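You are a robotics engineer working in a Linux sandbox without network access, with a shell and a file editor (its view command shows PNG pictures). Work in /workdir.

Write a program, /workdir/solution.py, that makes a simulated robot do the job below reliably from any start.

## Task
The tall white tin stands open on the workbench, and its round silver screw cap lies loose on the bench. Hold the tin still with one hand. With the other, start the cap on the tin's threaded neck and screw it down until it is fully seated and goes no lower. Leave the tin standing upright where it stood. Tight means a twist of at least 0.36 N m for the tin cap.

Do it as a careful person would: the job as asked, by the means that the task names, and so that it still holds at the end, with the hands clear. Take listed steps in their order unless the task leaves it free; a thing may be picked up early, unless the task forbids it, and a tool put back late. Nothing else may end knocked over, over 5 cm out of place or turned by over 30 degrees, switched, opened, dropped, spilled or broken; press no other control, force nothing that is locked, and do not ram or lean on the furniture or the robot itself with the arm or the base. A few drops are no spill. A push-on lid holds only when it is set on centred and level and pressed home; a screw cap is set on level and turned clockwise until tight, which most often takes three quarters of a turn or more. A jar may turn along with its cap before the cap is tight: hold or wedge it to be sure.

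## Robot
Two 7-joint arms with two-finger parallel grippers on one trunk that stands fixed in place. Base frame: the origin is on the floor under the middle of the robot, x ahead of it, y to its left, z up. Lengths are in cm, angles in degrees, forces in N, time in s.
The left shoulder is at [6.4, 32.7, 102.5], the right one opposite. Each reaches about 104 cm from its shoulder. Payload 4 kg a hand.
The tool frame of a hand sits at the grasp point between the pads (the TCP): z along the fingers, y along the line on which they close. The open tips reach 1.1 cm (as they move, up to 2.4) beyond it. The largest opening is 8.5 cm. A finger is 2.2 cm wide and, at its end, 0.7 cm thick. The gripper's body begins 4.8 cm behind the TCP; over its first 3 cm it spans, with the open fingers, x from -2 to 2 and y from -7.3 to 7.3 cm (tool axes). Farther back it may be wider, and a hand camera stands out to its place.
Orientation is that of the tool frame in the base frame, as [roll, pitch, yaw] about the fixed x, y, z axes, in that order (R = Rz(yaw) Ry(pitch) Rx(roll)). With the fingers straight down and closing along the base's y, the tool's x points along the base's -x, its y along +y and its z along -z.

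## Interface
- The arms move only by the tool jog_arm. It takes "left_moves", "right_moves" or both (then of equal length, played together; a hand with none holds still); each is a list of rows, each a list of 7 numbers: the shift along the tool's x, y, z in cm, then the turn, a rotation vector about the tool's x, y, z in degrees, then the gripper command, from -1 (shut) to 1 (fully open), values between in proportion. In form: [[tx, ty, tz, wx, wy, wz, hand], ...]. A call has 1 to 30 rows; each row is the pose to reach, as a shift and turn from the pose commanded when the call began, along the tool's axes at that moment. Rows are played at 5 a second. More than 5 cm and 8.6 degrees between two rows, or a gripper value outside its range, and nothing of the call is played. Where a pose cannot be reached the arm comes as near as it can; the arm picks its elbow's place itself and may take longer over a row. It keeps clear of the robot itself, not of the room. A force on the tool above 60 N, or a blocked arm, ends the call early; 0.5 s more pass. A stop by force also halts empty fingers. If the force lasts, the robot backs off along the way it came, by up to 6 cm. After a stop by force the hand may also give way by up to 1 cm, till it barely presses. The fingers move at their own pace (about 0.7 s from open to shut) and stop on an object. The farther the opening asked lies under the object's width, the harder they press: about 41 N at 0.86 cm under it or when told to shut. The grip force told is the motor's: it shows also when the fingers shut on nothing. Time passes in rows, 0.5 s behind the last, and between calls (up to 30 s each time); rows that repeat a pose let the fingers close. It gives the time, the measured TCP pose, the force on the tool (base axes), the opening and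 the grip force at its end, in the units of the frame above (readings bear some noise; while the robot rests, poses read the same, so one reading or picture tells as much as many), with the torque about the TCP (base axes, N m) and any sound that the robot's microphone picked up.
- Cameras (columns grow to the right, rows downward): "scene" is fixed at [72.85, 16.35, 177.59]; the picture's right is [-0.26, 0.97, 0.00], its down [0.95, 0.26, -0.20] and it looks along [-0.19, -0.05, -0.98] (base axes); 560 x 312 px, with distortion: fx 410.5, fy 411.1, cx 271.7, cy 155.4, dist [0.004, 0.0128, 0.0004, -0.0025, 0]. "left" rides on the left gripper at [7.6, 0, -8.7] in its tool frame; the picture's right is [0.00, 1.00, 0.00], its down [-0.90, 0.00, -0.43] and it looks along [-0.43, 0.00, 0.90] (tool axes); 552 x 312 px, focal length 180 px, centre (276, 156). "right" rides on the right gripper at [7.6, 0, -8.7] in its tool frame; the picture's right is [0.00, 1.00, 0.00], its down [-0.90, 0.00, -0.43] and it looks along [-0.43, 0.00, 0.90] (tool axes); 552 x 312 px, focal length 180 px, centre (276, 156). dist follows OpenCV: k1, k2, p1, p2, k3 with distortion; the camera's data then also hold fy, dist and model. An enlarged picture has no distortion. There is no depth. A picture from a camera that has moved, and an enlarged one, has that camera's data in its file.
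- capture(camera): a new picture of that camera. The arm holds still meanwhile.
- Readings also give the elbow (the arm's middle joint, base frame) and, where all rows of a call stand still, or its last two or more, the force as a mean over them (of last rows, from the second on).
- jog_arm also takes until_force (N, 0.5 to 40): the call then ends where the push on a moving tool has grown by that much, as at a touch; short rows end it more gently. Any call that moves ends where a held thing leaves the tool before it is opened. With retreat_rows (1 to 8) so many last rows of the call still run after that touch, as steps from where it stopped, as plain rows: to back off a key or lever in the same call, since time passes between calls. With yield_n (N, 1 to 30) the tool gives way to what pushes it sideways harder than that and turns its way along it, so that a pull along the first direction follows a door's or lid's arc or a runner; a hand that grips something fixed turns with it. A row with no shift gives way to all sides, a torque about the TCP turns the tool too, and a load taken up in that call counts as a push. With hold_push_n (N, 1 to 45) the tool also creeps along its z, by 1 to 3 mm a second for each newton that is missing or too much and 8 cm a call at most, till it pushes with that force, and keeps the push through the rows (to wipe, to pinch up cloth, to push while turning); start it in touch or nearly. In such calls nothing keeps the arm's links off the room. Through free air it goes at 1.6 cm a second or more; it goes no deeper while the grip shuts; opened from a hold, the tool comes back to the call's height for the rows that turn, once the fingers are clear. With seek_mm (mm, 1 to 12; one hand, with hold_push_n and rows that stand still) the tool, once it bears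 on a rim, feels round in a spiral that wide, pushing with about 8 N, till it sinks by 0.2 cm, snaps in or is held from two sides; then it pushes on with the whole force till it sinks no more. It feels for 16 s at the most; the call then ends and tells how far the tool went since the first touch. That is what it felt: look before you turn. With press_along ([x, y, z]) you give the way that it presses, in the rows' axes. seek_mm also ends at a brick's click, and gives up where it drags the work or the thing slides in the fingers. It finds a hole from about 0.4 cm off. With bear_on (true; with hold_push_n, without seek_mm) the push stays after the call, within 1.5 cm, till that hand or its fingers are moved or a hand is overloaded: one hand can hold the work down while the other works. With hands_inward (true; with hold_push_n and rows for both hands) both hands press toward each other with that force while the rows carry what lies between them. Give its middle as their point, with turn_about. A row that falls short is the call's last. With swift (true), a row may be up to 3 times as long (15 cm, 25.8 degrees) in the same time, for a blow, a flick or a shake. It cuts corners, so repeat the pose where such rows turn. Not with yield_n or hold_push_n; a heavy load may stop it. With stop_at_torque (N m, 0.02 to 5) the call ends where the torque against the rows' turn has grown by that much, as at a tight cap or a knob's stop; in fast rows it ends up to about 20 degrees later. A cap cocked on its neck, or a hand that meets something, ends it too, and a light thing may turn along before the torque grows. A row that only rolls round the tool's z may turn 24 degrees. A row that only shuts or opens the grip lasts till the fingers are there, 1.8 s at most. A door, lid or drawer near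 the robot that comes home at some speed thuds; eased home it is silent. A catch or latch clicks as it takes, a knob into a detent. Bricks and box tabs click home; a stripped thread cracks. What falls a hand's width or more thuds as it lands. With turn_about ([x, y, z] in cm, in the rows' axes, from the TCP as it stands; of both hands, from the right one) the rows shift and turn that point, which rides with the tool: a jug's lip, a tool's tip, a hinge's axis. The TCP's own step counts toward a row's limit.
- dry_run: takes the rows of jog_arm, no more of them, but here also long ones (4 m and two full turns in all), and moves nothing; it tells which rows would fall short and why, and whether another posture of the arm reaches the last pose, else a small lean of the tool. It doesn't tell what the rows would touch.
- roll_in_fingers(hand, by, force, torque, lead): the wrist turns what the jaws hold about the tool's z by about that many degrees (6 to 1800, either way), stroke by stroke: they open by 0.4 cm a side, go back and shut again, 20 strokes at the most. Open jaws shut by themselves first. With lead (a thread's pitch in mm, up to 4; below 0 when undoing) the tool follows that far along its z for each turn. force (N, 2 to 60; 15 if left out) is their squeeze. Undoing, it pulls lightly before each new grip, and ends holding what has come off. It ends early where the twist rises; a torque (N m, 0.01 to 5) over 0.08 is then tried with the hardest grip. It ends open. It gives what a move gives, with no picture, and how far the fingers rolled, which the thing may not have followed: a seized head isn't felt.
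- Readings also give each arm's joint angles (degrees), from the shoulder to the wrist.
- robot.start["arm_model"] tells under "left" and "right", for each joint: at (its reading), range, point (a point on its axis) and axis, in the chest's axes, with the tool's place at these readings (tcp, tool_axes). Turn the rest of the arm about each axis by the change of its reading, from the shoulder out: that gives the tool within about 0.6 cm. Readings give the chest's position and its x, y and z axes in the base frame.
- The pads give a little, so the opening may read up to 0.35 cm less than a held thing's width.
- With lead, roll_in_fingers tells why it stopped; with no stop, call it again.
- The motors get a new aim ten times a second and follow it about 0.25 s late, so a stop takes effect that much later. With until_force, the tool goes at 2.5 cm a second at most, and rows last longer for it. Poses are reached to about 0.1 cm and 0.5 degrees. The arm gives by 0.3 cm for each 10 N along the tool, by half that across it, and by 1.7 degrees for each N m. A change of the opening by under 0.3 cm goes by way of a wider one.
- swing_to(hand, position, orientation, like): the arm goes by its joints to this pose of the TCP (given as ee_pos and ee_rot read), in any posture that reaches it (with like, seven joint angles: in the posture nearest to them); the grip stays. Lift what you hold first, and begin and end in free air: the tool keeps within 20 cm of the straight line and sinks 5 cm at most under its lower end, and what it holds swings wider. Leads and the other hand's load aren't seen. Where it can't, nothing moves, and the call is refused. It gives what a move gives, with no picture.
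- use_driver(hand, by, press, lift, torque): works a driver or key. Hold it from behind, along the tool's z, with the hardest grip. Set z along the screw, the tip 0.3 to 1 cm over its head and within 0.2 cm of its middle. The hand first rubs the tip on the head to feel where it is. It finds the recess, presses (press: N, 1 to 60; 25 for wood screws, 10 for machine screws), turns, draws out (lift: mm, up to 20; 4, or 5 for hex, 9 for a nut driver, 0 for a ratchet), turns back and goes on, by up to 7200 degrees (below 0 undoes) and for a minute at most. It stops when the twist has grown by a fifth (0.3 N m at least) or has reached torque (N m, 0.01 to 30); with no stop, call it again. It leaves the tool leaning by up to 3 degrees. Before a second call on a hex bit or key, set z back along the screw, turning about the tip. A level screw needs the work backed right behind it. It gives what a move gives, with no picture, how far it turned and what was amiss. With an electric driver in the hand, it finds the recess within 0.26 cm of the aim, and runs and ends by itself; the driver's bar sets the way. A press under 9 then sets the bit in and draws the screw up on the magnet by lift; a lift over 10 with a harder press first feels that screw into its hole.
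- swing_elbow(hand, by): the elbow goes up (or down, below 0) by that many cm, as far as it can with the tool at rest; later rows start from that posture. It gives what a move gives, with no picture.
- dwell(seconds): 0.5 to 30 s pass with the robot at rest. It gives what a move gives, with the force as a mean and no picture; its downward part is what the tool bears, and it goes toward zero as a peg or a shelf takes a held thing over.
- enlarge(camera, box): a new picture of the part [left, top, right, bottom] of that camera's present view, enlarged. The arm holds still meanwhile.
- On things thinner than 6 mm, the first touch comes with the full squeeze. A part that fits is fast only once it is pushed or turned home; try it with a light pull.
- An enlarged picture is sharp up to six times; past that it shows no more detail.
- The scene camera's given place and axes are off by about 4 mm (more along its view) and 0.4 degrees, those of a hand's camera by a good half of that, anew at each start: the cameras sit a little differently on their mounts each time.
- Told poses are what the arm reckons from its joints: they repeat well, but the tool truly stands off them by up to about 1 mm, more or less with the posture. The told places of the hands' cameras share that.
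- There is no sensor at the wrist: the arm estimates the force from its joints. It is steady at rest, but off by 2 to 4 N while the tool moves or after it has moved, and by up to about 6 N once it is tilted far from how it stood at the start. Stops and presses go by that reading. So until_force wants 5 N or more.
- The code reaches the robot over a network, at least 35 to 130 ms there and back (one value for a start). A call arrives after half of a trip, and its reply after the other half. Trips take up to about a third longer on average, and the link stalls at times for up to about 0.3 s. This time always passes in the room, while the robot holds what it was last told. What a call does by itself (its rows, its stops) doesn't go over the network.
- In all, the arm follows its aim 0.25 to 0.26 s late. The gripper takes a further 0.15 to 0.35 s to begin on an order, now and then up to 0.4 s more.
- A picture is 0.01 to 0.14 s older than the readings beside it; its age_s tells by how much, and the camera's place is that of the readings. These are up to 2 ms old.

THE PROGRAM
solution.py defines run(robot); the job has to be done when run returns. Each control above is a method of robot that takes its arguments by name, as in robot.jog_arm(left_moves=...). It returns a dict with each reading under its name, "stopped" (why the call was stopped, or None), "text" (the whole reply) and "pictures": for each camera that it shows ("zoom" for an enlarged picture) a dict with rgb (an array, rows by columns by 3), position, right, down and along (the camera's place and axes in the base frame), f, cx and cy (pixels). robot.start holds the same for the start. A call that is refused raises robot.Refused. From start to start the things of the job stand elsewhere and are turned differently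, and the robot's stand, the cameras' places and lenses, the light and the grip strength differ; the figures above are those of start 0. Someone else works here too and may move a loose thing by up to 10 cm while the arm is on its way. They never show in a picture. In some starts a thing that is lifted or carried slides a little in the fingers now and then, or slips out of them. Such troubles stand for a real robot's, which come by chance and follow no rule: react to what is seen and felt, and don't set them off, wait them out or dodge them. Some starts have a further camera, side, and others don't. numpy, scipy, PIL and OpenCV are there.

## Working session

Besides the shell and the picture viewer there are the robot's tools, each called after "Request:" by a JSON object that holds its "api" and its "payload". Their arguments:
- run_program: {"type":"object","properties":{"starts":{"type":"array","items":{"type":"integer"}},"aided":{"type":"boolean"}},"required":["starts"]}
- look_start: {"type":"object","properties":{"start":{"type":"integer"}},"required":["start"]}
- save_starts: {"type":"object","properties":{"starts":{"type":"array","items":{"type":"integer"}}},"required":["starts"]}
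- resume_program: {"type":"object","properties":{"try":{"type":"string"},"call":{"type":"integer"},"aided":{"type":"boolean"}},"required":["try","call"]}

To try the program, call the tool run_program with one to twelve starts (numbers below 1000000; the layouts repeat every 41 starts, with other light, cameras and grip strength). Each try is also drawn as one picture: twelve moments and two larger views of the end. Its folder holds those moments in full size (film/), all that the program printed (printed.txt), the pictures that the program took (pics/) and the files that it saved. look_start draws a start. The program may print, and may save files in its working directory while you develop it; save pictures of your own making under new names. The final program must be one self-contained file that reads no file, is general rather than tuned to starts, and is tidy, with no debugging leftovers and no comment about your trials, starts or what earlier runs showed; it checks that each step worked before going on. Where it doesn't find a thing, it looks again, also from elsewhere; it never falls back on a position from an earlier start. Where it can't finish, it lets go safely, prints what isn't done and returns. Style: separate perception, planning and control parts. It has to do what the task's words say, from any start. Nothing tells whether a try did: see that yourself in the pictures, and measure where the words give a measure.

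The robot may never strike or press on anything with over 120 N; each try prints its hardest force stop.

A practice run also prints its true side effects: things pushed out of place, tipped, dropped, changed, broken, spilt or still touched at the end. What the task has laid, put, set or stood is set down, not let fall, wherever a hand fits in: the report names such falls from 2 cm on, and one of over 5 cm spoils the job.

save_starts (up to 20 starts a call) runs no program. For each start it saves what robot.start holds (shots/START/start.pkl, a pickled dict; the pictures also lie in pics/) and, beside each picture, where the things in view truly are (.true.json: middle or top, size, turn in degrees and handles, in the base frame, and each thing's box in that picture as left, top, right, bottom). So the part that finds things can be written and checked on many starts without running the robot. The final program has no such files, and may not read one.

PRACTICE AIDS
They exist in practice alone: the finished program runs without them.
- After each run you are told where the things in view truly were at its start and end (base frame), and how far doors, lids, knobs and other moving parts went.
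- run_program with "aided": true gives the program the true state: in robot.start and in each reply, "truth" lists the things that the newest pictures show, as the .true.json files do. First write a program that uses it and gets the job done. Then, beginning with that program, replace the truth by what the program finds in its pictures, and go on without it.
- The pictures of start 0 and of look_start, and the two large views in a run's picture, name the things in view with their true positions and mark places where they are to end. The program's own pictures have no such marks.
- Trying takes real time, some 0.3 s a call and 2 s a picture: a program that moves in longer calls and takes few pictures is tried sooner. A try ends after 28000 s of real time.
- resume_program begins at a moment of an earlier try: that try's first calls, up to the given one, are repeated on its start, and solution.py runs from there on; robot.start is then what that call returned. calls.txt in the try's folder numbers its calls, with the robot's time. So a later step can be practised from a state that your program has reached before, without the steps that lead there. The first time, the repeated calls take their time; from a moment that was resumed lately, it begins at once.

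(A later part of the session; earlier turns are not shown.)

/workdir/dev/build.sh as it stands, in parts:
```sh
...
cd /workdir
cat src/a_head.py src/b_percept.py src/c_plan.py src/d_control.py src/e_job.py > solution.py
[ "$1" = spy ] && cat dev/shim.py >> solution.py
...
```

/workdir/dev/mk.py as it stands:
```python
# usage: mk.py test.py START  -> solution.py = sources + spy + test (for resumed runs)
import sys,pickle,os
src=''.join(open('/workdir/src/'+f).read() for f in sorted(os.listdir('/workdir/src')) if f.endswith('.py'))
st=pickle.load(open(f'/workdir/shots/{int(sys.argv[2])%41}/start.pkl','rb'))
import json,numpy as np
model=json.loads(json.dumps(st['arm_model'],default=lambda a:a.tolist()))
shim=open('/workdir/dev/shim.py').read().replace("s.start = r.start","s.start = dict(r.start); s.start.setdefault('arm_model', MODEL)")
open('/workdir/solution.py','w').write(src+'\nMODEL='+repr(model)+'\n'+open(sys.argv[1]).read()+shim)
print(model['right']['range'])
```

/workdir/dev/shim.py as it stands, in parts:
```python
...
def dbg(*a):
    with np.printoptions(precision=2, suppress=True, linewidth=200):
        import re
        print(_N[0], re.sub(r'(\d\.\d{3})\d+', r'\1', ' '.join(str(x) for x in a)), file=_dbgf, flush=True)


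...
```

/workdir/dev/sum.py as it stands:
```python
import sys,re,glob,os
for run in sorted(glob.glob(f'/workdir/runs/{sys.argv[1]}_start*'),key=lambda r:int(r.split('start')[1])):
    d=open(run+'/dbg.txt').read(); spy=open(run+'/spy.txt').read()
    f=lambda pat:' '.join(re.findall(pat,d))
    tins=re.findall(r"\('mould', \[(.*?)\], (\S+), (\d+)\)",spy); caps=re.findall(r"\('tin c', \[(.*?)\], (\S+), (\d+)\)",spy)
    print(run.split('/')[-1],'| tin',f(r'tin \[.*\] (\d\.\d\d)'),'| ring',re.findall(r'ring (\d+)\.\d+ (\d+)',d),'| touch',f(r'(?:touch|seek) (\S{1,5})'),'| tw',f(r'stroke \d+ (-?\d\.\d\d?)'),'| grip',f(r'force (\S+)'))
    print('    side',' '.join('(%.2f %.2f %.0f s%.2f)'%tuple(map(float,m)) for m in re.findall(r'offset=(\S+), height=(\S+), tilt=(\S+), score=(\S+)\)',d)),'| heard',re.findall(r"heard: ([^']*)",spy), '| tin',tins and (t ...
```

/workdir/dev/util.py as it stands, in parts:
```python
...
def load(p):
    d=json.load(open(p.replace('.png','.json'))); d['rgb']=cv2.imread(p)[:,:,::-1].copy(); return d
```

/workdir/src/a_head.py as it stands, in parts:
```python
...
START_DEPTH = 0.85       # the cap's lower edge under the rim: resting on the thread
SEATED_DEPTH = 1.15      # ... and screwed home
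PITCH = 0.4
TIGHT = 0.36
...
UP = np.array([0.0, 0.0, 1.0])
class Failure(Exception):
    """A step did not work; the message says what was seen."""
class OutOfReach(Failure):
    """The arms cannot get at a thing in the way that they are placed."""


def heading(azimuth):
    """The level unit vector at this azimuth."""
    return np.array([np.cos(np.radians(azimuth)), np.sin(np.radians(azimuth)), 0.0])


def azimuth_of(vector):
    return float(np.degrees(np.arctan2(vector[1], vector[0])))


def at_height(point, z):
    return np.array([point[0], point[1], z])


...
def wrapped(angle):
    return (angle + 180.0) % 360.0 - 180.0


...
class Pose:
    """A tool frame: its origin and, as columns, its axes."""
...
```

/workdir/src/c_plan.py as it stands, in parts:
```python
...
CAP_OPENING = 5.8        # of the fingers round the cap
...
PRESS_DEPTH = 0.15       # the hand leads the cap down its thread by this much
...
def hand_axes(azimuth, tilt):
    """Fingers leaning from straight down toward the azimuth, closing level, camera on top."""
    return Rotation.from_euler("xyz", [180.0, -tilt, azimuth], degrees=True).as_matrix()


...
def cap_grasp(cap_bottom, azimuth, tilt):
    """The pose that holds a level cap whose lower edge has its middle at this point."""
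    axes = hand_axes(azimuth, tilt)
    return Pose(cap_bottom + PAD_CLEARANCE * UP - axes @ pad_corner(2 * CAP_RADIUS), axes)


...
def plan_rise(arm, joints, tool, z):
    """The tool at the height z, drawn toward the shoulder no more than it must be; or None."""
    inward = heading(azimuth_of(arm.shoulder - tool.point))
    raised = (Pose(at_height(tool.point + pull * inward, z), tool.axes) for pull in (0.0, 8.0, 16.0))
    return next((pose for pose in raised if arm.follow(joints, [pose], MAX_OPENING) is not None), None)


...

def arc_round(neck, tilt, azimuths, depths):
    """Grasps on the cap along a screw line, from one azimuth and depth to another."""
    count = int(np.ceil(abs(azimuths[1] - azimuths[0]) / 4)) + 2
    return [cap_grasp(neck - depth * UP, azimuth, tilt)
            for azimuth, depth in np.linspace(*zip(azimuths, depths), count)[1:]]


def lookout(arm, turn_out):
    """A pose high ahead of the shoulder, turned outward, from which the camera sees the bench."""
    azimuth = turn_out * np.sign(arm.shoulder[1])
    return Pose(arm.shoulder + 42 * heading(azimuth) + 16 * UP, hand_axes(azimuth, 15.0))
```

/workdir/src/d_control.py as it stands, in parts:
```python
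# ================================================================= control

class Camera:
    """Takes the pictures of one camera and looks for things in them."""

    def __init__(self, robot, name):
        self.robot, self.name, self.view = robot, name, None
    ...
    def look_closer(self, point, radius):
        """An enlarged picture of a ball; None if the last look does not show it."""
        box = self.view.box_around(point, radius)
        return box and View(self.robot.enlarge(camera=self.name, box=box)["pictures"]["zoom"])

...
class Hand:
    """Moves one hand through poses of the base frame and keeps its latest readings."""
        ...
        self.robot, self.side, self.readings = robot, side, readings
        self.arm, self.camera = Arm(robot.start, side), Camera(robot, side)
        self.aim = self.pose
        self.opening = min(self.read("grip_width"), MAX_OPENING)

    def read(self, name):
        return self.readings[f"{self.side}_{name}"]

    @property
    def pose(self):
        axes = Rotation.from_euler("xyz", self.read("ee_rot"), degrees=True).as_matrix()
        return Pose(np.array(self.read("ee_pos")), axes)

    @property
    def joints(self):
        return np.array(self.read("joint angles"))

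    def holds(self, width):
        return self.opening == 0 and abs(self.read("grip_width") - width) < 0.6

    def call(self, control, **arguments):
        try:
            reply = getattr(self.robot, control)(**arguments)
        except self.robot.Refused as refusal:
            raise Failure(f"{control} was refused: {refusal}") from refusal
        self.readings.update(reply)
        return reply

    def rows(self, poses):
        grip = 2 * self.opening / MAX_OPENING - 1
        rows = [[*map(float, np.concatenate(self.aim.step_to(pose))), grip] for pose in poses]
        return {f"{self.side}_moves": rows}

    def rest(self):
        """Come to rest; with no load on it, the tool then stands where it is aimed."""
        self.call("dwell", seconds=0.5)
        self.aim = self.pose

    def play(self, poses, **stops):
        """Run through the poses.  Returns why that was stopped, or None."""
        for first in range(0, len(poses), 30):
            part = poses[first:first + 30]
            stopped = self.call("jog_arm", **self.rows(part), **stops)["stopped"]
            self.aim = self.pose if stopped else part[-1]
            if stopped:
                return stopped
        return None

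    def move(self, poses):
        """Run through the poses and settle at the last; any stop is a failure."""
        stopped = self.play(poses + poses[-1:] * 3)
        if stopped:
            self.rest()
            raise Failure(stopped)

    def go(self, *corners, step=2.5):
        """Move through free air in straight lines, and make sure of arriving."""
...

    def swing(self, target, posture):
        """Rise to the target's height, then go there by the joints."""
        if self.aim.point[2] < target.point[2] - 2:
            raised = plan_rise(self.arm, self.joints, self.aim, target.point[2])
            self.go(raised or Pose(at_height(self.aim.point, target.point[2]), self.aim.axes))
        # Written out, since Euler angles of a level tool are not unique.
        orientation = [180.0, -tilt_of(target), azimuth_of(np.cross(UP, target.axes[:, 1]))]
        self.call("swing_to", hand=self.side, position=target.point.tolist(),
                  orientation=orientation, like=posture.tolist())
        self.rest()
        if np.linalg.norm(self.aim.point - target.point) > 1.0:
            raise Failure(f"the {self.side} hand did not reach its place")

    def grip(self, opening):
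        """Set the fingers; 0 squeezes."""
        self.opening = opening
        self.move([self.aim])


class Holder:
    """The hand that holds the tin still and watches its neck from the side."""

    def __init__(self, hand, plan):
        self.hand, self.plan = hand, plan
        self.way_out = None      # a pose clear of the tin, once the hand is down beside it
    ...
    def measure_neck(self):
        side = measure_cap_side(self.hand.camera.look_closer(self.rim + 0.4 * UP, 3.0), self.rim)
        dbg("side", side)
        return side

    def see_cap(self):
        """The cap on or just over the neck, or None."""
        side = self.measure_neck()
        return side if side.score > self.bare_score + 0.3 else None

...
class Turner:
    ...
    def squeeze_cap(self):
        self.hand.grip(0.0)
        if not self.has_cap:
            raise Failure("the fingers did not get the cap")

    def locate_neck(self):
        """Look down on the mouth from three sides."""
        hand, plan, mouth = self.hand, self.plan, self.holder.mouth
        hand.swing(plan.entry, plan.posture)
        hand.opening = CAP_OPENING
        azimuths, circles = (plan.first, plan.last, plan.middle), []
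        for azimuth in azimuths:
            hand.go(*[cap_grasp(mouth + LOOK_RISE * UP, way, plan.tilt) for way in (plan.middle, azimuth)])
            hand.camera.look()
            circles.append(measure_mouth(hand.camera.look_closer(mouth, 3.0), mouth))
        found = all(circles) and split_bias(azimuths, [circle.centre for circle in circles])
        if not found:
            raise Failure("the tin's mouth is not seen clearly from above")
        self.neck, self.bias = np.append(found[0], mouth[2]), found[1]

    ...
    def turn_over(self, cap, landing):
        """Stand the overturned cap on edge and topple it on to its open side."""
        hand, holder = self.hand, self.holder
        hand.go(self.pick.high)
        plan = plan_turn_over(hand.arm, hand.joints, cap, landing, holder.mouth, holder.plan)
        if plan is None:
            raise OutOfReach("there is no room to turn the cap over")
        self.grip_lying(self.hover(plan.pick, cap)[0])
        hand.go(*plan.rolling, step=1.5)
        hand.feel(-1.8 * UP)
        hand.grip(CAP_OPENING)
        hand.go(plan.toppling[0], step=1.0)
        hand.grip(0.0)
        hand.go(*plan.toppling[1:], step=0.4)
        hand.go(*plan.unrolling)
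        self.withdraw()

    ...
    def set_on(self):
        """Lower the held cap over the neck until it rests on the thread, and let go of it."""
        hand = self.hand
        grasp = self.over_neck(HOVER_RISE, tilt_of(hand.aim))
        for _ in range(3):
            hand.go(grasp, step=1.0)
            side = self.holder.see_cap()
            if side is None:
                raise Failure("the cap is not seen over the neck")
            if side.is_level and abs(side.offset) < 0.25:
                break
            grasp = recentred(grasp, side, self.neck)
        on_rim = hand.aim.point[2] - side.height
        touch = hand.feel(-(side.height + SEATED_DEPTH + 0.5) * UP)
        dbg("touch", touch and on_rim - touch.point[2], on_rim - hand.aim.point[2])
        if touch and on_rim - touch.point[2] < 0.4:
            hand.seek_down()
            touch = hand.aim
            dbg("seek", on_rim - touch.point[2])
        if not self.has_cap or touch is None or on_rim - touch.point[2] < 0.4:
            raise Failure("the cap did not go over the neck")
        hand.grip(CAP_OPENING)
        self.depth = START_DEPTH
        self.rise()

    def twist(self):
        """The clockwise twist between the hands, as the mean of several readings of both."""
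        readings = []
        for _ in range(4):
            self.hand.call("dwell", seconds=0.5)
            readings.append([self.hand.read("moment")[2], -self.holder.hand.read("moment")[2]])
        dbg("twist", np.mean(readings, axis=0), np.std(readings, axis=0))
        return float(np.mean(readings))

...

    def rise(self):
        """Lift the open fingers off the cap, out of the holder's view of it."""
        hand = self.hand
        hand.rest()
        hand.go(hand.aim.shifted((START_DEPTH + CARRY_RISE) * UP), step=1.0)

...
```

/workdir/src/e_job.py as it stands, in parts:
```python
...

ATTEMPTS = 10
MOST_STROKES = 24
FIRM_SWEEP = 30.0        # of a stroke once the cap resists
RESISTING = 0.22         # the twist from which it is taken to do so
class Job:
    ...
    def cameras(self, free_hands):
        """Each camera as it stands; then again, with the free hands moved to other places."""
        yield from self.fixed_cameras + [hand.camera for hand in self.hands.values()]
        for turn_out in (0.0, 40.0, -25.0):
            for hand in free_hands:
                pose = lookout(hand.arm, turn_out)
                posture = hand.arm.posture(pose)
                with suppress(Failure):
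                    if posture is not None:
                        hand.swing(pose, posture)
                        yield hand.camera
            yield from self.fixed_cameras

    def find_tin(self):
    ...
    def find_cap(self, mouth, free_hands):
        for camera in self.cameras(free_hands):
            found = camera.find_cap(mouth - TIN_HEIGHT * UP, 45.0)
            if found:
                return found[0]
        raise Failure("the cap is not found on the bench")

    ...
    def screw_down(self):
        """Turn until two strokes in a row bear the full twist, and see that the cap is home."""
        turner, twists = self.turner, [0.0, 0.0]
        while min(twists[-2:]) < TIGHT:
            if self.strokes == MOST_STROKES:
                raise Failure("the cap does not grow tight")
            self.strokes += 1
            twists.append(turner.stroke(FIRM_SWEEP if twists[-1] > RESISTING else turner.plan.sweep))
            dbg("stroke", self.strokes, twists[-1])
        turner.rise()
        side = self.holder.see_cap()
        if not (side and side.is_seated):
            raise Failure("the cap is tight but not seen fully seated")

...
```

View /tmp/m.png

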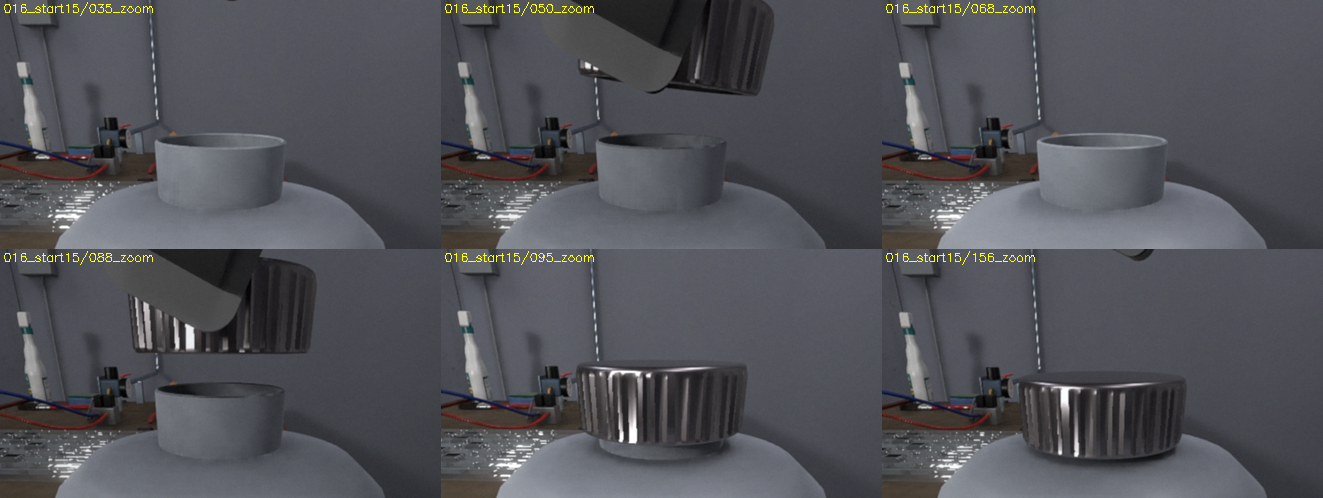

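```bash
cd /workdir && python3 - <<'EOF'
import pickle
for i in range(40):
    s=pickle.load(open(f'shots/{i}/start.pkl','rb'))
    if i in (0,1,20,21,5,15): print(i,s['left_joint angles'],s['left_ee_pos'],s['right_joint angles'],s['right_ee_pos'])
EOF
grep -n "" runs/016_start20/calls.txt | sed -n 1,12p | cut -c1-200; grep -v "enlarge\|capture" runs/016_start17/spy.txt | sed -n 48,85p | cut -c1-250 | awk '{print}' | grep -v dwell; grep "twist\|stroke" runs/016_start17/dbg.txt; grep -h "stroke.*True\|DBG width" runs/011_start*/printed.txt | cut -c1-70
```

```text
0 [124.3, -26.3, 95.1, 88.6, 26.2, 89.1, 150.8] [44.35, 31.43, 109.26] [7.6, 19.1, -30.7, 72.7, 9.7, 90.7, 143.2] [44.26, -12.52, 111.92]
1 [-33.5, 28.4, -69.9, 79.5, 26.5, 89.9, 146.0] [47.48, 26.47, 109.09] [31.5, 8.7, -6.1, 79.4, 1.0, 92.0, 142.3] [36.14, -10.51, 114.19]
5 [47.0, 37.5, 2.2, 44.1, -1.4, 98.3, 134.6] [45.27, -8.07, 109.43] [-53.4, -6.3, -21.3, 98.9, -2.3, 87.0, -147.7] [29.49, -45.64, 111.63]
15 [45.4, 36.2, 5.8, 36.0, -3.6, 108.0, 138.2] [45.73, -4.79, 115.13] [8.1, 8.7, 38.9, 85.4, -5.5, 87.8, -149.3] [40.16, -48.14, 111.79]
20 [2.8, 3.3, -11.4, 78.7, 0.7, 97.9, 166.1] [38.46, 25.2, 117.96] [28.9, 5.7, -5.7, 78.6, 0.6, 95.8, 145.3] [35.21, -13.19, 116.56]
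21 [-42.3, 33.7, -87.2, 78.9, 34.2, 97.6, 140.5] [45.96, 29.16, 111.44] [6.1, 19.0, -32.0, 74.4, 9.9, 89.3, 143.2] [44.18, -12.81, 111.16]
1:1 0.1 s capture
2:2 1.4 s enlarge
3:3 1.6 s capture
4:4 1.9 s enlarge
5:5 2.4 s capture
6:6 3.7 s enlarge
7:7 3.8 s capture
8:8 4.1 s enlarge
9:9 15.8 s swing_to
10:10 17.0 s dwell
11:11 20.0 s jog_arm
12:12 20.1 s capture
71 jog_arm {} right 155.3 [70.53, 6.2, 95.71] [180.0, -40.1, -8.5] 5.8 [60.3, 53.0, 40.2, 61.3, -2.2, 44.6, -48.8] [0.9, -0.5, 0.3] [('mould', [71.1, 6.0, 86.1], -47.0, 0), ('tin c', [71.1, 6.0, 93.9], 155.0, 0)] []
76 jog_arm {} right 165.8 [71.08, 5.49, 95.8] [179.7, -39.9, 81.4] 5.8 [3.7, 59.5, -39.5, 48.3, -1.1, 57.1, 61.9] [-0.4, -2.6, -0.8] [('mould', [71.1, 6.0, 86.1], -47.0, 0), ('tin c', [71.1, 6.0, 93.9], 155.0, 0)] []
77 jog_arm {} right 167.6 [71.06, 5.48, 95.84] [179.6, -39.9, 81.5] 3.95 [3.7, 59.5, -39.5, 48.4, -1.1, 57.1, 61.9] [-0.5, -2.9, -1.1] [('mould', [71.1, 6.0, 86.1], -47.0, 0), ('tin c', [71.1, 6.0, 93.9], 155.0, 0)] []
78 jog_arm {} right 173.7 [70.63, 6.06, 95.72] [-179.9, -40.3, -7.8] 3.95 [60.1, 52.6, 39.8, 62.3, -2.0, 43.3, -48.0] [1.9, -2.3, 2.3] [('mould', [71.1, 6.0, 86.1], -48.0, 0), ('tin c', [71.1, 6.0, 93.8], 72.0, 0)] []
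83 jog_arm {} right 180.1 [70.55, 6.19, 95.53] [-179.8, -40.1, -8.7] 5.85 [60.2, 53.0, 40.1, 61.7, -2.1, 44.1, -48.9] [2.2, -0.8, -1.7] [('mould', [71.1, 6.0, 86.1], -47.0, 0), ('tin c', [71.1, 6.0, 93.8], 73.0, 0)] []
88 jog_arm {} right 188.8 [70.76, 5.59, 95.74] [-179.9, -39.9, 51.1] 5.85 [12.1, 45.7, -23.0, 71.7, -2.8, 28.7, 29.9] [0.8, -2.2, -1.0] [('mould', [71.1, 6.0, 86.1], -47.0, 0), ('tin c', [71.1, 6.0, 93.8], 73.0, 0)] []
89 jog_arm {} right 191.2 [70.79, 5.56, 95.76] [-180.0, -39.9, 51.0] 3.95 [12.1, 45.6, -22.8, 71.7, -2.8, 28.7, 29.8] [1.0, -2.5, -1.4] [('mould', [71.1, 6.0, 86.1], -47.0, 0), ('tin c', [71.1, 6.0, 93.8], 73.0, 0)] []
90 jog_arm {} right 194.2 [70.73, 5.87, 95.7] [179.9, -40.6, 22.2] 3.95 [41.3, 41.8, 13.2, 76.7, -1.7, 22.4, -11.1] [5.2, 0.2, -0.6] [('mould', [71.0, 6.0, 86.1], -48.0, 0), ('tin c', [70.9, 6.0, 93.8], 66.0, 0)] []
95 jog_arm {} right 200.8 [70.73, 5.88, 95.69] [-179.4, -40.5, 21.3] 5.77 [41.2, 41.8, 13.1, 76.7, -2.0, 22.5, -11.3] [0.2, -1.2, -1.6] [('mould', [71.1, 6.1, 86.1], -47.0, 0), ('tin c', [71.1, 6.1, 93.8], 67.0, 0)] []
101 jog_arm {} right 208.2 [70.55, 5.9, 99.39] [179.7, -40.2, 21.4] 5.77 [42.4, 39.6, 14.6, 73.4, -1.2, 28.4, -12.2] [0.0, -1.3, -1.9] [('mould', [71.1, 6.1, 86.1], -47.0, 0), ('tin c', [71.1, 6.1, 93.8], 67.0, 0)] []
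103 jog_arm {} right 210.7 [70.77, 5.92, 99.52] [-179.0, -40.3, 21.1] 5.77 [40.8, 39.6, 12.9, 73.1, -2.1, 28.3, -10.8] [-0.4, -0.9, -1.4] [('mould', [71.1, 6.1, 86.1], -47.0, 0), ('tin c', [71.1, 6.1, 93.8], 67.0, 0)] []
105 jog_arm {} right 212.6 [70.77, 5.92, 99.51] [-179.0, -40.3, 21.1] 5.77 [40.8, 39.6, 12.9, 73.0, -2.1, 28.3, -10.8] [-0.4, -0.9, -1.5] [('mould', [71.1, 6.1, 86.1], -47.0, 0), ('tin c', [71.1, 6.1, 93.8], 67.0, 0)] []
106 jog_arm {} right 214.8 [70.82, 5.88, 111.54] [-179.0, -40.3, 21.1] 5.77 [39.8, 35.5, 12.7, 57.7, -1.7, 47.4, -9.9] [1.3, -0.5, -1.3] [('mould', [71.1, 6.1, 86.1], -47.0, 0), ('tin c', [71.1, 6.1, 93.8], 67.0, 0)] []
58 twist [-0.05  0.02] [0.09 0.04]
63 twist [0.04 0.07] [0.03 0.03]
63 stroke 1 -0.071
70 twist [0.03 0.06] [0.08 0.02]
75 twist [-0.08  0.1 ] [0.03 0.01]
75 stroke 2 0.031
82 twist [0.54 0.38] [0.11 0.07]
87 twist [0.07 0.08] [0.06 0.03]
87 stroke 3 0.383
94 twist [0.44 0.23] [0.01 0.07]
99 twist [-0.03 -0.04] [0.01 0.03]
99 stroke 4 0.367
DBG width 4.0 29.9
DBG stroke 3 True 32 0.63 [ 0.12 -0.13] [-0.01 -0.03] [1.9, 0.9, -0.1]
DBG width 4.0 27.7
DBG stroke 4 True 40 1.21 [-0.1   0.62] [0.03 0.  ] [-3.4, -1.5, 0.4]
DBG stroke 5 True 40 1.27 [-0.28  0.32] [-0.33 -0.23] [-1.5, -1.0, 0.6
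DBG width 4.01 33.5
DBG stroke 4 True 7 1.25 [-0.1   0.11] [ 0.01 -0.21] [1.2, 1.3, -0.2]
DBG stroke 5 True 7 1.33 [-0.43  0.05] [-0.29 -0.16] [2.7, 0.8, 1.0]
DBG width 3.96 27.4
DBG stroke 3 True 38 1.18 [-0.12 -0.47] [-0.24 -0.24] [0.6, 0.8, 0.3]
DBG stroke 4 True 64 1.17 [ 0.02 -0.29] [-0.04 -0.15] [-0.3, -2.4, 0.8
DBG width 3.99 34.6
DBG stroke 3 True 29 1.13 [-0.39 -0.34] [-0.33 -0.41] [0.4, 0.5, -1.1]
DBG stroke 4 True 31 1.25 [-0.16 -0.33] [-0.38 -0.34] [-3.6, -4.0, -0.
DBG width 3.96 42.1
DBG stroke 3 True 14 1.12 [0.19 0.29] [0.1  0.12] [1.3, -2.6, -0.3]
DBG stroke 4 True 66 1.08 [-0.02 -0.01] [-0.36 -0.18] [3.0, 0.5, 0.5]
DBG width 4.0 27.0
DBG stroke 3 True 35 1.41 [-0.23 -0.16] [-0.14 -0.16] [-1.0, -0.6, 1.8
DBG stroke 4 True 34 1.51 [-0.16  0.19] [-0.11 -0.04] [0.0, -2.7, 1.4]
DBG width 4.0 31.2
DBG stroke 3 True 16 1.41 [-0.13 -0.37] [-0.19 -0.11] [0.1, -0.3, 0.5]
DBG stroke 4 True 33 1.41 [-0.13 -0.07] [-0.02  0.09] [0.9, -0.6, 0.3]
DBG width 4.0 25.7
DBG width 4.0 28.0
DBG width 4.0 28.6
DBG stroke 3 True 44 1.33 [-0.27 -0.56] [-0.31 -0.17] [0.0, 0.2, -2.3]
DBG stroke 4 True 68 1.3 [ 0.22 -0.39] [ 0.06 -0.01] [1.5, 0.2, -2.4]
DBG width 4.0 39.6
DBG stroke 4 True 51 1.28 [-0.02  0.1 ] [-0.04 -0.12] [2.3, 0.3, 4.6]
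```

```bash
cd /workdir && grep -v "enlarge\|capture\|dwell" runs/016_start18/spy.txt | sed -n 24,42p | cut -c1-250; grep "bias\|bench" runs/016_start18/dbg.txt; cat dev/e6.py | head -30
```

```text
50 jog_arm {} right 97.3 [70.81, -8.74, 95.88] [-179.8, -39.9, 70.2] 5.85 [-14.7, 52.5, -44.5, 67.7, -0.5, 47.5, 61.2] [-0.1, -1.6, 0.5] [('mould', [71.1, -8.1, 86.1], -45.0, 0), ('tin c', [71.1, -8.1, 94.1], -20.0, 0)] []
51 jog_arm {} right 99.8 [70.84, -8.75, 95.89] [-179.8, -39.9, 70.2] 4.0 [-14.7, 52.5, -44.5, 67.7, -0.5, 47.4, 61.1] [0.8, -2.3, -0.1] [('mould', [71.1, -8.1, 86.1], -45.0, 0), ('tin c', [71.1, -8.1, 94.1], -20.0, 0)] []
52 jog_arm {} right 105.8 [70.45, -7.95, 95.69] [180.0, -39.8, -19.3] 4.0 [59.3, 47.8, 48.3, 77.6, -6.5, 37.6, -46.1] [0.5, -4.0, 2.1] [('mould', [71.0, -8.1, 86.1], -45.0, 0), ('tin c', [71.0, -8.1, 94.0], -109.0, 0)] []
57 jog_arm {} right 112.1 [70.43, -7.89, 95.66] [180.0, -39.8, -19.3] 5.8 [59.4, 47.8, 48.3, 77.6, -6.5, 37.7, -46.2] [0.8, -1.4, 1.7] [('mould', [71.0, -8.1, 86.1], -45.0, 0), ('tin c', [71.1, -8.1, 94.0], -109.0, 0)] []
62 jog_arm {} right 122.6 [70.8, -8.77, 95.81] [179.8, -40.0, 70.5] 5.8 [-15.1, 52.6, -45.1, 68.2, 0.2, 46.8, 60.9] [0.9, -2.0, -0.5] [('mould', [71.0, -8.1, 86.1], -45.0, 0), ('tin c', [71.0, -8.1, 94.0], -109.0, 0)] []
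63 jog_arm {} right 124.4 [70.81, -8.76, 95.84] [179.8, -39.9, 70.4] 3.95 [-15.0, 52.5, -45.0, 68.2, 0.2, 46.8, 60.8] [0.7, -5.2, -0.6] [('mould', [71.0, -8.1, 86.1], -45.0, 0), ('tin c', [71.0, -8.1, 94.0], -109.0, 0)] []
64 jog_arm {} right 130.4 [70.39, -7.94, 95.6] [179.7, -39.9, -19.3] 3.95 [59.6, 48.0, 48.5, 77.5, -6.5, 37.9, -46.5] [3.8, -2.9, -0.1] [('mould', [71.0, -8.1, 86.1], -46.0, 0), ('tin c', [71.0, -8.1, 93.9], 161.0, 0)] []
69 jog_arm {} right 137.0 [70.4, -7.91, 95.61] [179.7, -39.9, -19.3] 5.85 [59.6, 48.0, 48.5, 77.5, -6.4, 37.9, -46.5] [2.6, -1.1, 0.7] [('mould', [71.0, -8.1, 86.1], -46.0, 0), ('tin c', [71.1, -8.1, 93.9], 161.0, 0)] []
74 jog_arm {} right 147.5 [70.84, -8.71, 95.71] [179.9, -40.0, 70.5] 5.85 [-14.6, 52.4, -44.0, 68.1, -1.3, 46.9, 61.9] [0.1, -3.1, 0.1] [('mould', [71.0, -8.1, 86.1], -46.0, 0), ('tin c', [71.1, -8.1, 93.9], 161.0, 0)] []
75 jog_arm {} right 149.4 [70.85, -8.72, 95.73] [179.9, -40.0, 70.5] 4.0 [-14.6, 52.3, -43.9, 68.1, -1.3, 46.9, 61.9] [0.5, -2.9, 0.2] [('mould', [71.0, -8.1, 86.1], -46.0, 0), ('tin c', [71.0, -8.1, 93.9], 161.0, 0)] []
76 jog_arm {} right 155.4 [70.43, -7.98, 95.54] [179.7, -39.9, -18.4] 4.0 [59.7, 48.0, 49.1, 78.2, -7.9, 37.0, -44.4] [-0.5, -4.7, 1.1] [('mould', [71.0, -8.1, 86.1], -47.0, 0), ('tin c', [71.0, -8.1, 93.8], 72.0, 0)] []
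81 jog_arm {} right 161.7 [70.42, -7.92, 95.51] [179.7, -39.9, -19.4] 5.8 [60.0, 48.5, 49.6, 77.5, -8.0, 38.0, -45.6] [-0.7, -1.1, 1.7] [('mould', [71.1, -8.1, 86.1], -46.0, 0), ('tin c', [71.1, -8.1, 93.8], 74.0, 0)] []
86 jog_arm {} right 170.6 [70.56, -8.55, 95.62] [180.0, -39.9, 40.4] 5.8 [-2.3, 38.6, -25.5, 87.0, -4.6, 20.9, 31.2] [1.5, -1.4, 0.3] [('mould', [71.0, -8.1, 86.1], -46.0, 0), ('tin c', [71.0, -8.1, 93.8], 74.0, 0)] []
87 jog_arm {} right 172.6 [70.55, -8.55, 95.64] [-179.9, -39.9, 40.4] 3.95 [-2.4, 38.6, -25.7, 87.0, -4.7, 20.9, 31.3] [1.1, -2.0, 0.6] [('mould', [71.0, -8.1, 86.1], -46.0, 0), ('tin c', [71.0, -8.1, 93.8], 73.0, 0)] []
88 jog_arm {} right 175.7 [70.44, -8.16, 95.57] [-180.0, -40.3, 11.5] 3.95 [36.0, 34.8, 17.8, 91.3, -5.7, 15.7, -8.4] [-0.1, -0.9, 2.9] [('mould', [70.8, -8.0, 86.1], -59.0, 0), ('tin c', [70.8, -8.1, 93.8], 56.0, 0)] []
93 jog_arm {} right 182.2 [70.42, -8.24, 95.51] [-179.7, -40.1, 10.5] 5.85 [36.8, 34.9, 18.8, 91.1, -5.9, 16.1, -9.4] [-0.8, -3.5, 0.6] [('mould', [71.0, -7.9, 86.1], -58.0, 0), ('tin c', [71.0, -7.9, 93.8], 58.0, 0)] []
99 jog_arm {} right 189.9 [70.39, -8.26, 99.36] [-179.7, -40.1, 10.5] 5.85 [37.4, 32.1, 19.8, 88.2, -5.1, 21.9, -9.6] [-1.0, -2.9, -0.8] [('mould', [71.0, -7.9, 86.1], -58.0, 0), ('tin c', [71.0, -7.9, 93.8], 58.0, 0)] []
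101 jog_arm {} right 191.9 [70.39, -8.26, 99.35] [-179.7, -40.1, 10.5] 5.85 [37.4, 32.1, 19.8, 88.2, -5.1, 21.9, -9.6] [-0.5, -2.9, -0.7] [('mould', [71.0, -7.9, 86.1], -58.0, 0), ('tin c', [71.0, -7.9, 93.8], 58.0, 0)] []
102 jog_arm {} right 194.1 [70.36, -8.21, 111.59] [-179.7, -40.1, 10.5] 5.85 [37.8, 26.4, 21.1, 73.8, -3.1, 41.6, -9.9] [-0.8, -3.3, 0.0] [('mould', [71.0, -7.9, 86.1], -58.0, 0), ('tin c', [71.0, -7.9, 93.8], 58.0, 0)] []
28 bias [71.02 -8.1   0.24  0.19] [-0.01 -0.   -0.01  0.01  0.01 -0.01]
36 bench 77.938 [ 81.99 -19.78  77.88] force 42.2
def tr(r):
    t=[t for t in r.get('truth',[]) if 'release' in t['name']]
    return [(x['centre'],x['yaw'],x['tilt']) for x in t]
def brief(r):
    print('   L',r['left_ee_pos'],'F',r['left_wrist_force'],'w',r['left_grip_width'],tr(r),(r['stopped'] or '')[:60])
def run(robot):
    b=Bot(robot)
    b.call('dwell',seconds=1,show=False)
    RL=frame(-40,90)
    r=b.call('capture',camera='left',show=False)
    for dy in [0.1,-0.1,0.2,-0.2,0.3,0.45]:
        tin=np.array(tr(r)[0][0]); tin[2]=87.5
        print('trial',dy)
        g=tin+dy*RL[:,1]
        r=b.move('left',g-3.5*RL[:,2],RL,step=0.3,hold=5,show=False); brief(r)
        r=b.move('left',g,RL,step=0.2,hold=3,show=False); brief(r)
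        r=b.call('jog_arm',left_moves=[[0,0,0,0,0,0,-1]]*4,show=False); brief(r)
        r=b.call('jog_arm',left_moves=[[0,0,0,0,0,0,1]]*4,show=False); brief(r)
        r=b.move('left',g-3.5*RL[:,2],RL,step=0.3,hold=5,show=False); brief(r)
```

```bash
cd /workdir && cat > /tmp/t_tw.py <<'EOF'
def run(robot):
    readings = dict(robot.start)
    R, L = Hand(robot, 'right', readings), Hand(robot, 'left', readings)
    R.opening = 0.0
    R.rest()
    az = azimuth_of(R.aim.axes[:, 0])
    neck = at_height(R.aim.point - cap_grasp(np.zeros(3), az, 40).point, 94.14)
    def rep(tag):
        a = (R.read('moment')[2], -L.read('moment')[2])
        tr = [(t['yaw']) for t in readings.get('truth', []) if t['name'] in ('tin cap', 'mould release tin')]
        R.call('dwell', seconds=0.5)
        print(tag, 'az %.1f' % azimuth_of(R.pose.axes[:, 0]), 'jog %.2f %.2f' % a, 'dwell %.2f %.2f' % (R.read('moment')[2], -L.read('moment')[2]), tr, R.read('grip_width'), L.read('grip_width'))
    rep('start')
    for step in [15] * 4 + [4] * 13:
        R.play(arc_round(neck, 40, (az, az - step), (1.25, 1.25)))
        az -= step
        rep('%.0f' % az)
    R.grip(CAP_OPENING)
    rep('free'); rep('free')
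EOF
python3 dev/mk.py /tmp/t_tw.py 18
```

```text
[[-175.0, 175.0], [-126.0, 126.0], [-175.0, 175.0], [2.0, 145.0], [-175.0, 175.0], [-117.0, 117.0], [-175.0, 175.0]]
```

Request:
{"api": "resume_program", "payload": {"try": "016_start18", "call": 75, "aided": true}}

```text
start 18: the program ran to its end; ended at 196 s after 39 calls; force stops 0; side effects: release tin is still touched; picture: runs/017_start18/film.png
truly, at the start (base frame, cm): mould release tin middle [71.1, -8.1, 86.1], turned -45.0 degrees
truly, at the end (base frame, cm): mould release tin middle [70.9, -7.9, 86.1], turned -51.0 degrees; tin cap middle [70.9, -7.9, 93.8], turned 65.0 degrees; batch card middle [100.4, -10.6, 78.0], turned -42.0 degrees; raw component middle [101.3, 21.5, 78.7], turned -44.0 degrees; raw component middle [97.6, 25.1, 78.7], turned -38.0 degrees; raw component middle [105.0, 17.8, 78.7], turned -38.0 degrees
start az 70.5 jog 0.03 -0.52 dwell 0.00 -0.53 [-46.0, 161.0] 4.0 8.32
56 az 55.8 jog 0.18 -0.62 dwell 0.19 -0.64 [-46.0, 146.0] 4.0 8.32
40 az 40.7 jog 0.16 -0.97 dwell 0.16 -0.94 [-46.0, 131.0] 4.0 8.32
26 az 25.6 jog 0.27 -0.85 dwell 0.24 -0.80 [-46.0, 116.0] 4.0 8.32
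10 az 10.8 jog 0.18 -0.75 dwell 0.21 -0.90 [-46.0, 101.0] 4.0 8.32
6 az 6.7 jog 0.39 -0.73 dwell 0.40 -0.79 [-46.0, 97.0] 4.0 8.32
2 az 2.8 jog 0.51 -0.71 dwell 0.43 -0.55 [-46.0, 93.0] 4.0 8.32
-2 az -1.0 jog 0.45 -0.52 dwell 0.50 -0.47 [-46.0, 90.0] 4.0 8.32
-6 az -4.7 jog 0.55 -0.26 dwell 0.55 -0.55 [-46.0, 86.0] 4.0 8.32
-10 az -8.3 jog 0.60 -0.38 dwell 0.50 -0.48 [-46.0, 82.0] 4.0 8.32
-14 az -11.6 jog 0.67 -0.21 dwell 0.66 -0.19 [-47.0, 79.0] 4.0 8.32
-18 az -15.7 jog 0.80 -0.00 dwell 0.75 -0.07 [-47.0, 75.0] 4.0 8.32
-22 az -19.8 jog 0.84 -0.33 dwell 0.79 -0.20 [-47.0, 71.0] 4.0 8.32
-26 az -23.4 jog 0.94 0.03 dwell 0.92 0.10 [-47.0, 68.0] 4.0 8.32
-30 az -28.3 jog 0.81 -0.22 dwell 0.80 -0.44 [-47.0, 69.0] 3.95 8.32
-34 az -31.9 jog 0.93 -0.31 dwell 0.96 -0.09 [-47.0, 68.0] 3.95 8.32
-38 az -36.2 jog 0.75 -0.17 dwell 0.84 -0.01 [-48.0, 67.0] 3.95 8.28
-42 az -39.7 jog 0.86 -0.23 dwell 0.86 -0.27 [-52.0, 63.0] 3.95 8.2
free az -41.2 jog 0.12 -0.64 dwell 0.14 -0.60 [-51.0, 65.0] 5.85 8.2
free az -41.2 jog 0.14 -0.60 dwell 0.15 -0.62 [-51.0, 65.0] 5.85 8.2
```

```bash
cd /workdir && python3 - <<'EOF'
def sub(p,*pairs):
    s=open(p).read()
    for a,b in pairs:
        assert s.count(a)==1,(p,a,s.count(a))
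        s=s.replace(a,b)
    open(p,'w').write(s)
sub('src/a_head.py',
('"""The arms cannot get at a thing in the way that they are placed."""','"""The hands cannot see or get at a thing in the way that they are placed."""'))
sub('src/d_control.py',
('''# ================================================================= control
''','''# ================================================================= control

FIRM = 0.5               # a stroke ends at this twist, so as not to drag the tin round
PIECE = 10.0             # of a stroke, between two readings of the twist

'''),
('''    def swing(self, target, posture):
        """Rise to the target's height, then go there by the joints."""
        if self.aim.point[2] < target.point[2] - 2:
            raised = plan_rise(self.arm, self.joints, self.aim, target.point[2])
            self.go(raised or Pose(at_height(self.aim.point, target.point[2]), self.aim.axes))
        # Written out''','''    def swing_directly(self, target, posture):
        # Written out'''),
('''            raise Failure(f"the {self.side} hand did not reach its place")
''','''            raise Failure(f"the {self.side} hand did not reach its place")

    def swing(self, target, posture):
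        """Rise to the target's height, then go there by the joints, in two stages if need be."""
        if self.aim.point[2] < target.point[2] - 2:
            raised = plan_rise(self.arm, self.joints, self.aim, target.point[2])
            self.go(raised or Pose(at_height(self.aim.point, target.point[2]), self.aim.axes))
        try:
            self.swing_directly(target, posture)
        except Failure:
            self.swing_directly(*next(lookouts(self.arm)))
            self.swing_directly(target, posture)
'''),
("look_closer(self.rim + 0.4 * UP, 3.0), self.rim)","look_closer(self.rim + 0.9 * UP, 3.2), self.rim)"),
("side.score > self.bare_score + 0.3 else","side.score > max(self.bare_score + 0.3, 1.35) else"),
("abs(side.offset) < 0.25","abs(side.offset) < 0.12"),
('''            hand.grip(CAP_OPENING)
            raise Failure("the cap is stuck askew on the neck")''','''            self.stroke(-self.plan.sweep)
            raise Failure("the cap was stuck askew on the neck")'''),
)
s=open('src/d_control.py').read()
a=s.index('    def twist(self):'); b=s.index('    def rise(self):')
s=s[:a]+'''    @property
    def twist(self):
        """The clockwise twist between the hands, from the latest readings of both."""
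        return (self.hand.read("moment")[2] - self.holder.hand.read("moment")[2]) / 2

    def mean_twist(self):
        twists = [self.twist]
        for _ in range(3):
            self.hand.call("dwell", seconds=0.5)
            twists.append(self.twist)
        dbg("twist", np.array(twists))
        return float(np.mean(twists))

    def stroke(self, sweep):
        """Grip the cap, turn it clockwise by the sweep or until it is firm, and let go.

        Returns the twist that the cap still bore at the end.
        """
        hand, plan = self.hand, self.plan
        azimuth, piece = plan.middle + sweep / 2, np.copysign(PIECE, sweep)
        present = azimuth + wrapped(azimuth_of(hand.aim.axes[:, 0]) - azimuth)
        hand.grip(CAP_OPENING)
        hand.go(*arc_round(self.neck - self.depth * UP, plan.tilt, present, azimuth), step=1.0)
        self.squeeze_cap()
        slack = self.twist
        for _ in range(round(sweep / piece)):
            self.depth = np.clip(self.depth + PITCH * piece / 360, START_DEPTH, SEATED_DEPTH)
            hand.move(arc_round(self.neck - (self.depth + PRESS_DEPTH) * UP, plan.tilt,
                                azimuth, azimuth - piece), settle=0)
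            azimuth -= piece
            dbg("piece", round(self.twist - slack, 2))
            if self.twist - slack > FIRM:
                break
        loaded = self.mean_twist()
        hand.grip(CAP_OPENING)
        if not self.holder.has_tin:
            raise Failure("the tin slipped out of the holding hand")
        return loaded - self.mean_twist()

'''+s[b:]
s=s.replace('''        hand.grip(CAP_OPENING)
        hand.go(*arc_round(''','''        hand.opening = CAP_OPENING
        hand.go(*arc_round(''').replace('''            self.stroke(-self.plan.sweep)''','''            hand.grip(CAP_OPENING)
            self.stroke(-self.plan.sweep)''')
s=s.replace('''    def move(self, poses):
        """Run through the poses and settle at the last; any stop is a failure."""
        stopped = self.play(poses + poses[-1:] * 3)''','''    def move(self, poses, settle=3):
        """Run through the poses and settle for some rows at the last; any stop is a failure."""
        stopped = self.play(poses + poses[-1:] * settle)''')
open('src/d_control.py','w').write(s)

s=open('src/c_plan.py').read()
a=s.index('def arc_round(')
s=s[:a]+'''def arc_round(cap_bottom, tilt, begin, end):
    """Grasps on a cap, in small steps from one azimuth on to another."""
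    azimuths = np.linspace(begin, end, int(abs(end - begin) / 4) + 2)[1:]
    return [cap_grasp(cap_bottom, azimuth, tilt) for azimuth in azimuths]


def lookouts(arm):
    """Poses high ahead of the shoulder from which the camera sees the bench, with their postures."""
    for azimuth in np.sign(arm.shoulder[1]) * np.array([0.0, 40.0, -25.0]):
        pose = Pose(arm.shoulder + 42 * heading(azimuth) + 16 * UP, hand_axes(azimuth, 15.0))
        posture = arm.posture(pose)
        if posture is not None:
            yield pose, posture


'''
open('src/c_plan.py','w').write(s)

sub('src/e_job.py',
("FIRM_SWEEP = 30.0        # of a stroke once the cap resists","SHORT_SWEEP = 20.0       # of a stroke once the cap resists"),
('''        for turn_out in (0.0, 40.0, -25.0):
            for hand in free_hands:
                pose = lookout(hand.arm, turn_out)
                posture = hand.arm.posture(pose)
                with suppress(Failure):
                    if posture is not None:
                        hand.swing(pose, posture)
                        yield hand.camera
            yield from self.fixed_cameras
''','''        for hand in free_hands:
            for pose, posture in lookouts(hand.arm):
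                with suppress(Failure):
                    hand.swing(pose, posture)
                yield from [hand.camera] + self.fixed_cameras
'''),
('raise Failure("the cap is not found on the bench")','raise OutOfReach("the cap is not found on the bench")'),
("        side = self.holder.see_cap()\n        for _ in range(3):","        side = self.holder.see_cap() if self.cap is None else None\n        for _ in range(3):"),
('''        """Turn until two strokes in a row bear the full twist, and see that the cap is home."""
        turner, twists = self.turner, [0.0, 0.0]
        while min(twists[-2:]) < TIGHT:
            if self.strokes == MOST_STROKES:
                raise Failure("the cap does not grow tight")
            self.strokes += 1
            twists.append(turner.stroke(FIRM_SWEEP if twists[-1] > RESISTING else turner.plan.sweep))
            dbg("stroke", self.strokes, twists[-1])
''','''        """Turn until the cap has resisted three strokes in a row and borne the full twist."""
        turner, borne = self.turner, []
        while len(borne) < 3 or max(borne[1:]) < TIGHT:
            if self.strokes == MOST_STROKES:
                raise Failure("the cap does not grow tight")
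            self.strokes += 1
            twist = turner.stroke(SHORT_SWEEP if borne else turner.plan.sweep)
            borne = borne + [twist] if twist > RESISTING else []
            dbg("stroke", self.strokes, twist)
'''),
("ATTEMPTS = 10","ATTEMPTS = 8"))
s=open('dev/sum.py').read()
s+='''    on=[(float(y),) for c,y,t in caps if abs(float(c.split(',')[2])-94.1)<0.06]
    both=re.findall(r"\\('mould', \\[.*?\\], (\\S+), \\d+\\), \\('tin c', \\[\\S+ \\S+ (\\S+)\\], (\\S+), \\d+\\)",spy)
    rel=[float(c)-float(t) for t,z,c in both if 93.7<float(z)<94.15]
    if rel:
        import numpy as np
        u=np.degrees(np.unwrap(np.radians(rel))); print('    turned %.0f (max %.0f)'%(u[0]-u[-1],u[0]-u.min()),'pieces',f(r'piece (\\S+)')[-75:])
'''
open('dev/sum.py','w').write(s)
EOF
python3 dev/sum.py 016 | grep turned | tr '\n' ' '; bash dev/build.sh spy
```

```text
    turned 271 (max 272) pieces      turned 271 (max 271) pieces      turned 270 (max 271) pieces      turned 268 (max 268) pieces      turned 269 (max 270) pieces      turned 271 (max 271) pieces      turned 269 (max 270) pieces      turned 269 (max 270) pieces      turned 270 (max 271) pieces      turned 270 (max 271) pieces      turned 271 (max 271) pieces  1337 solution.py
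```

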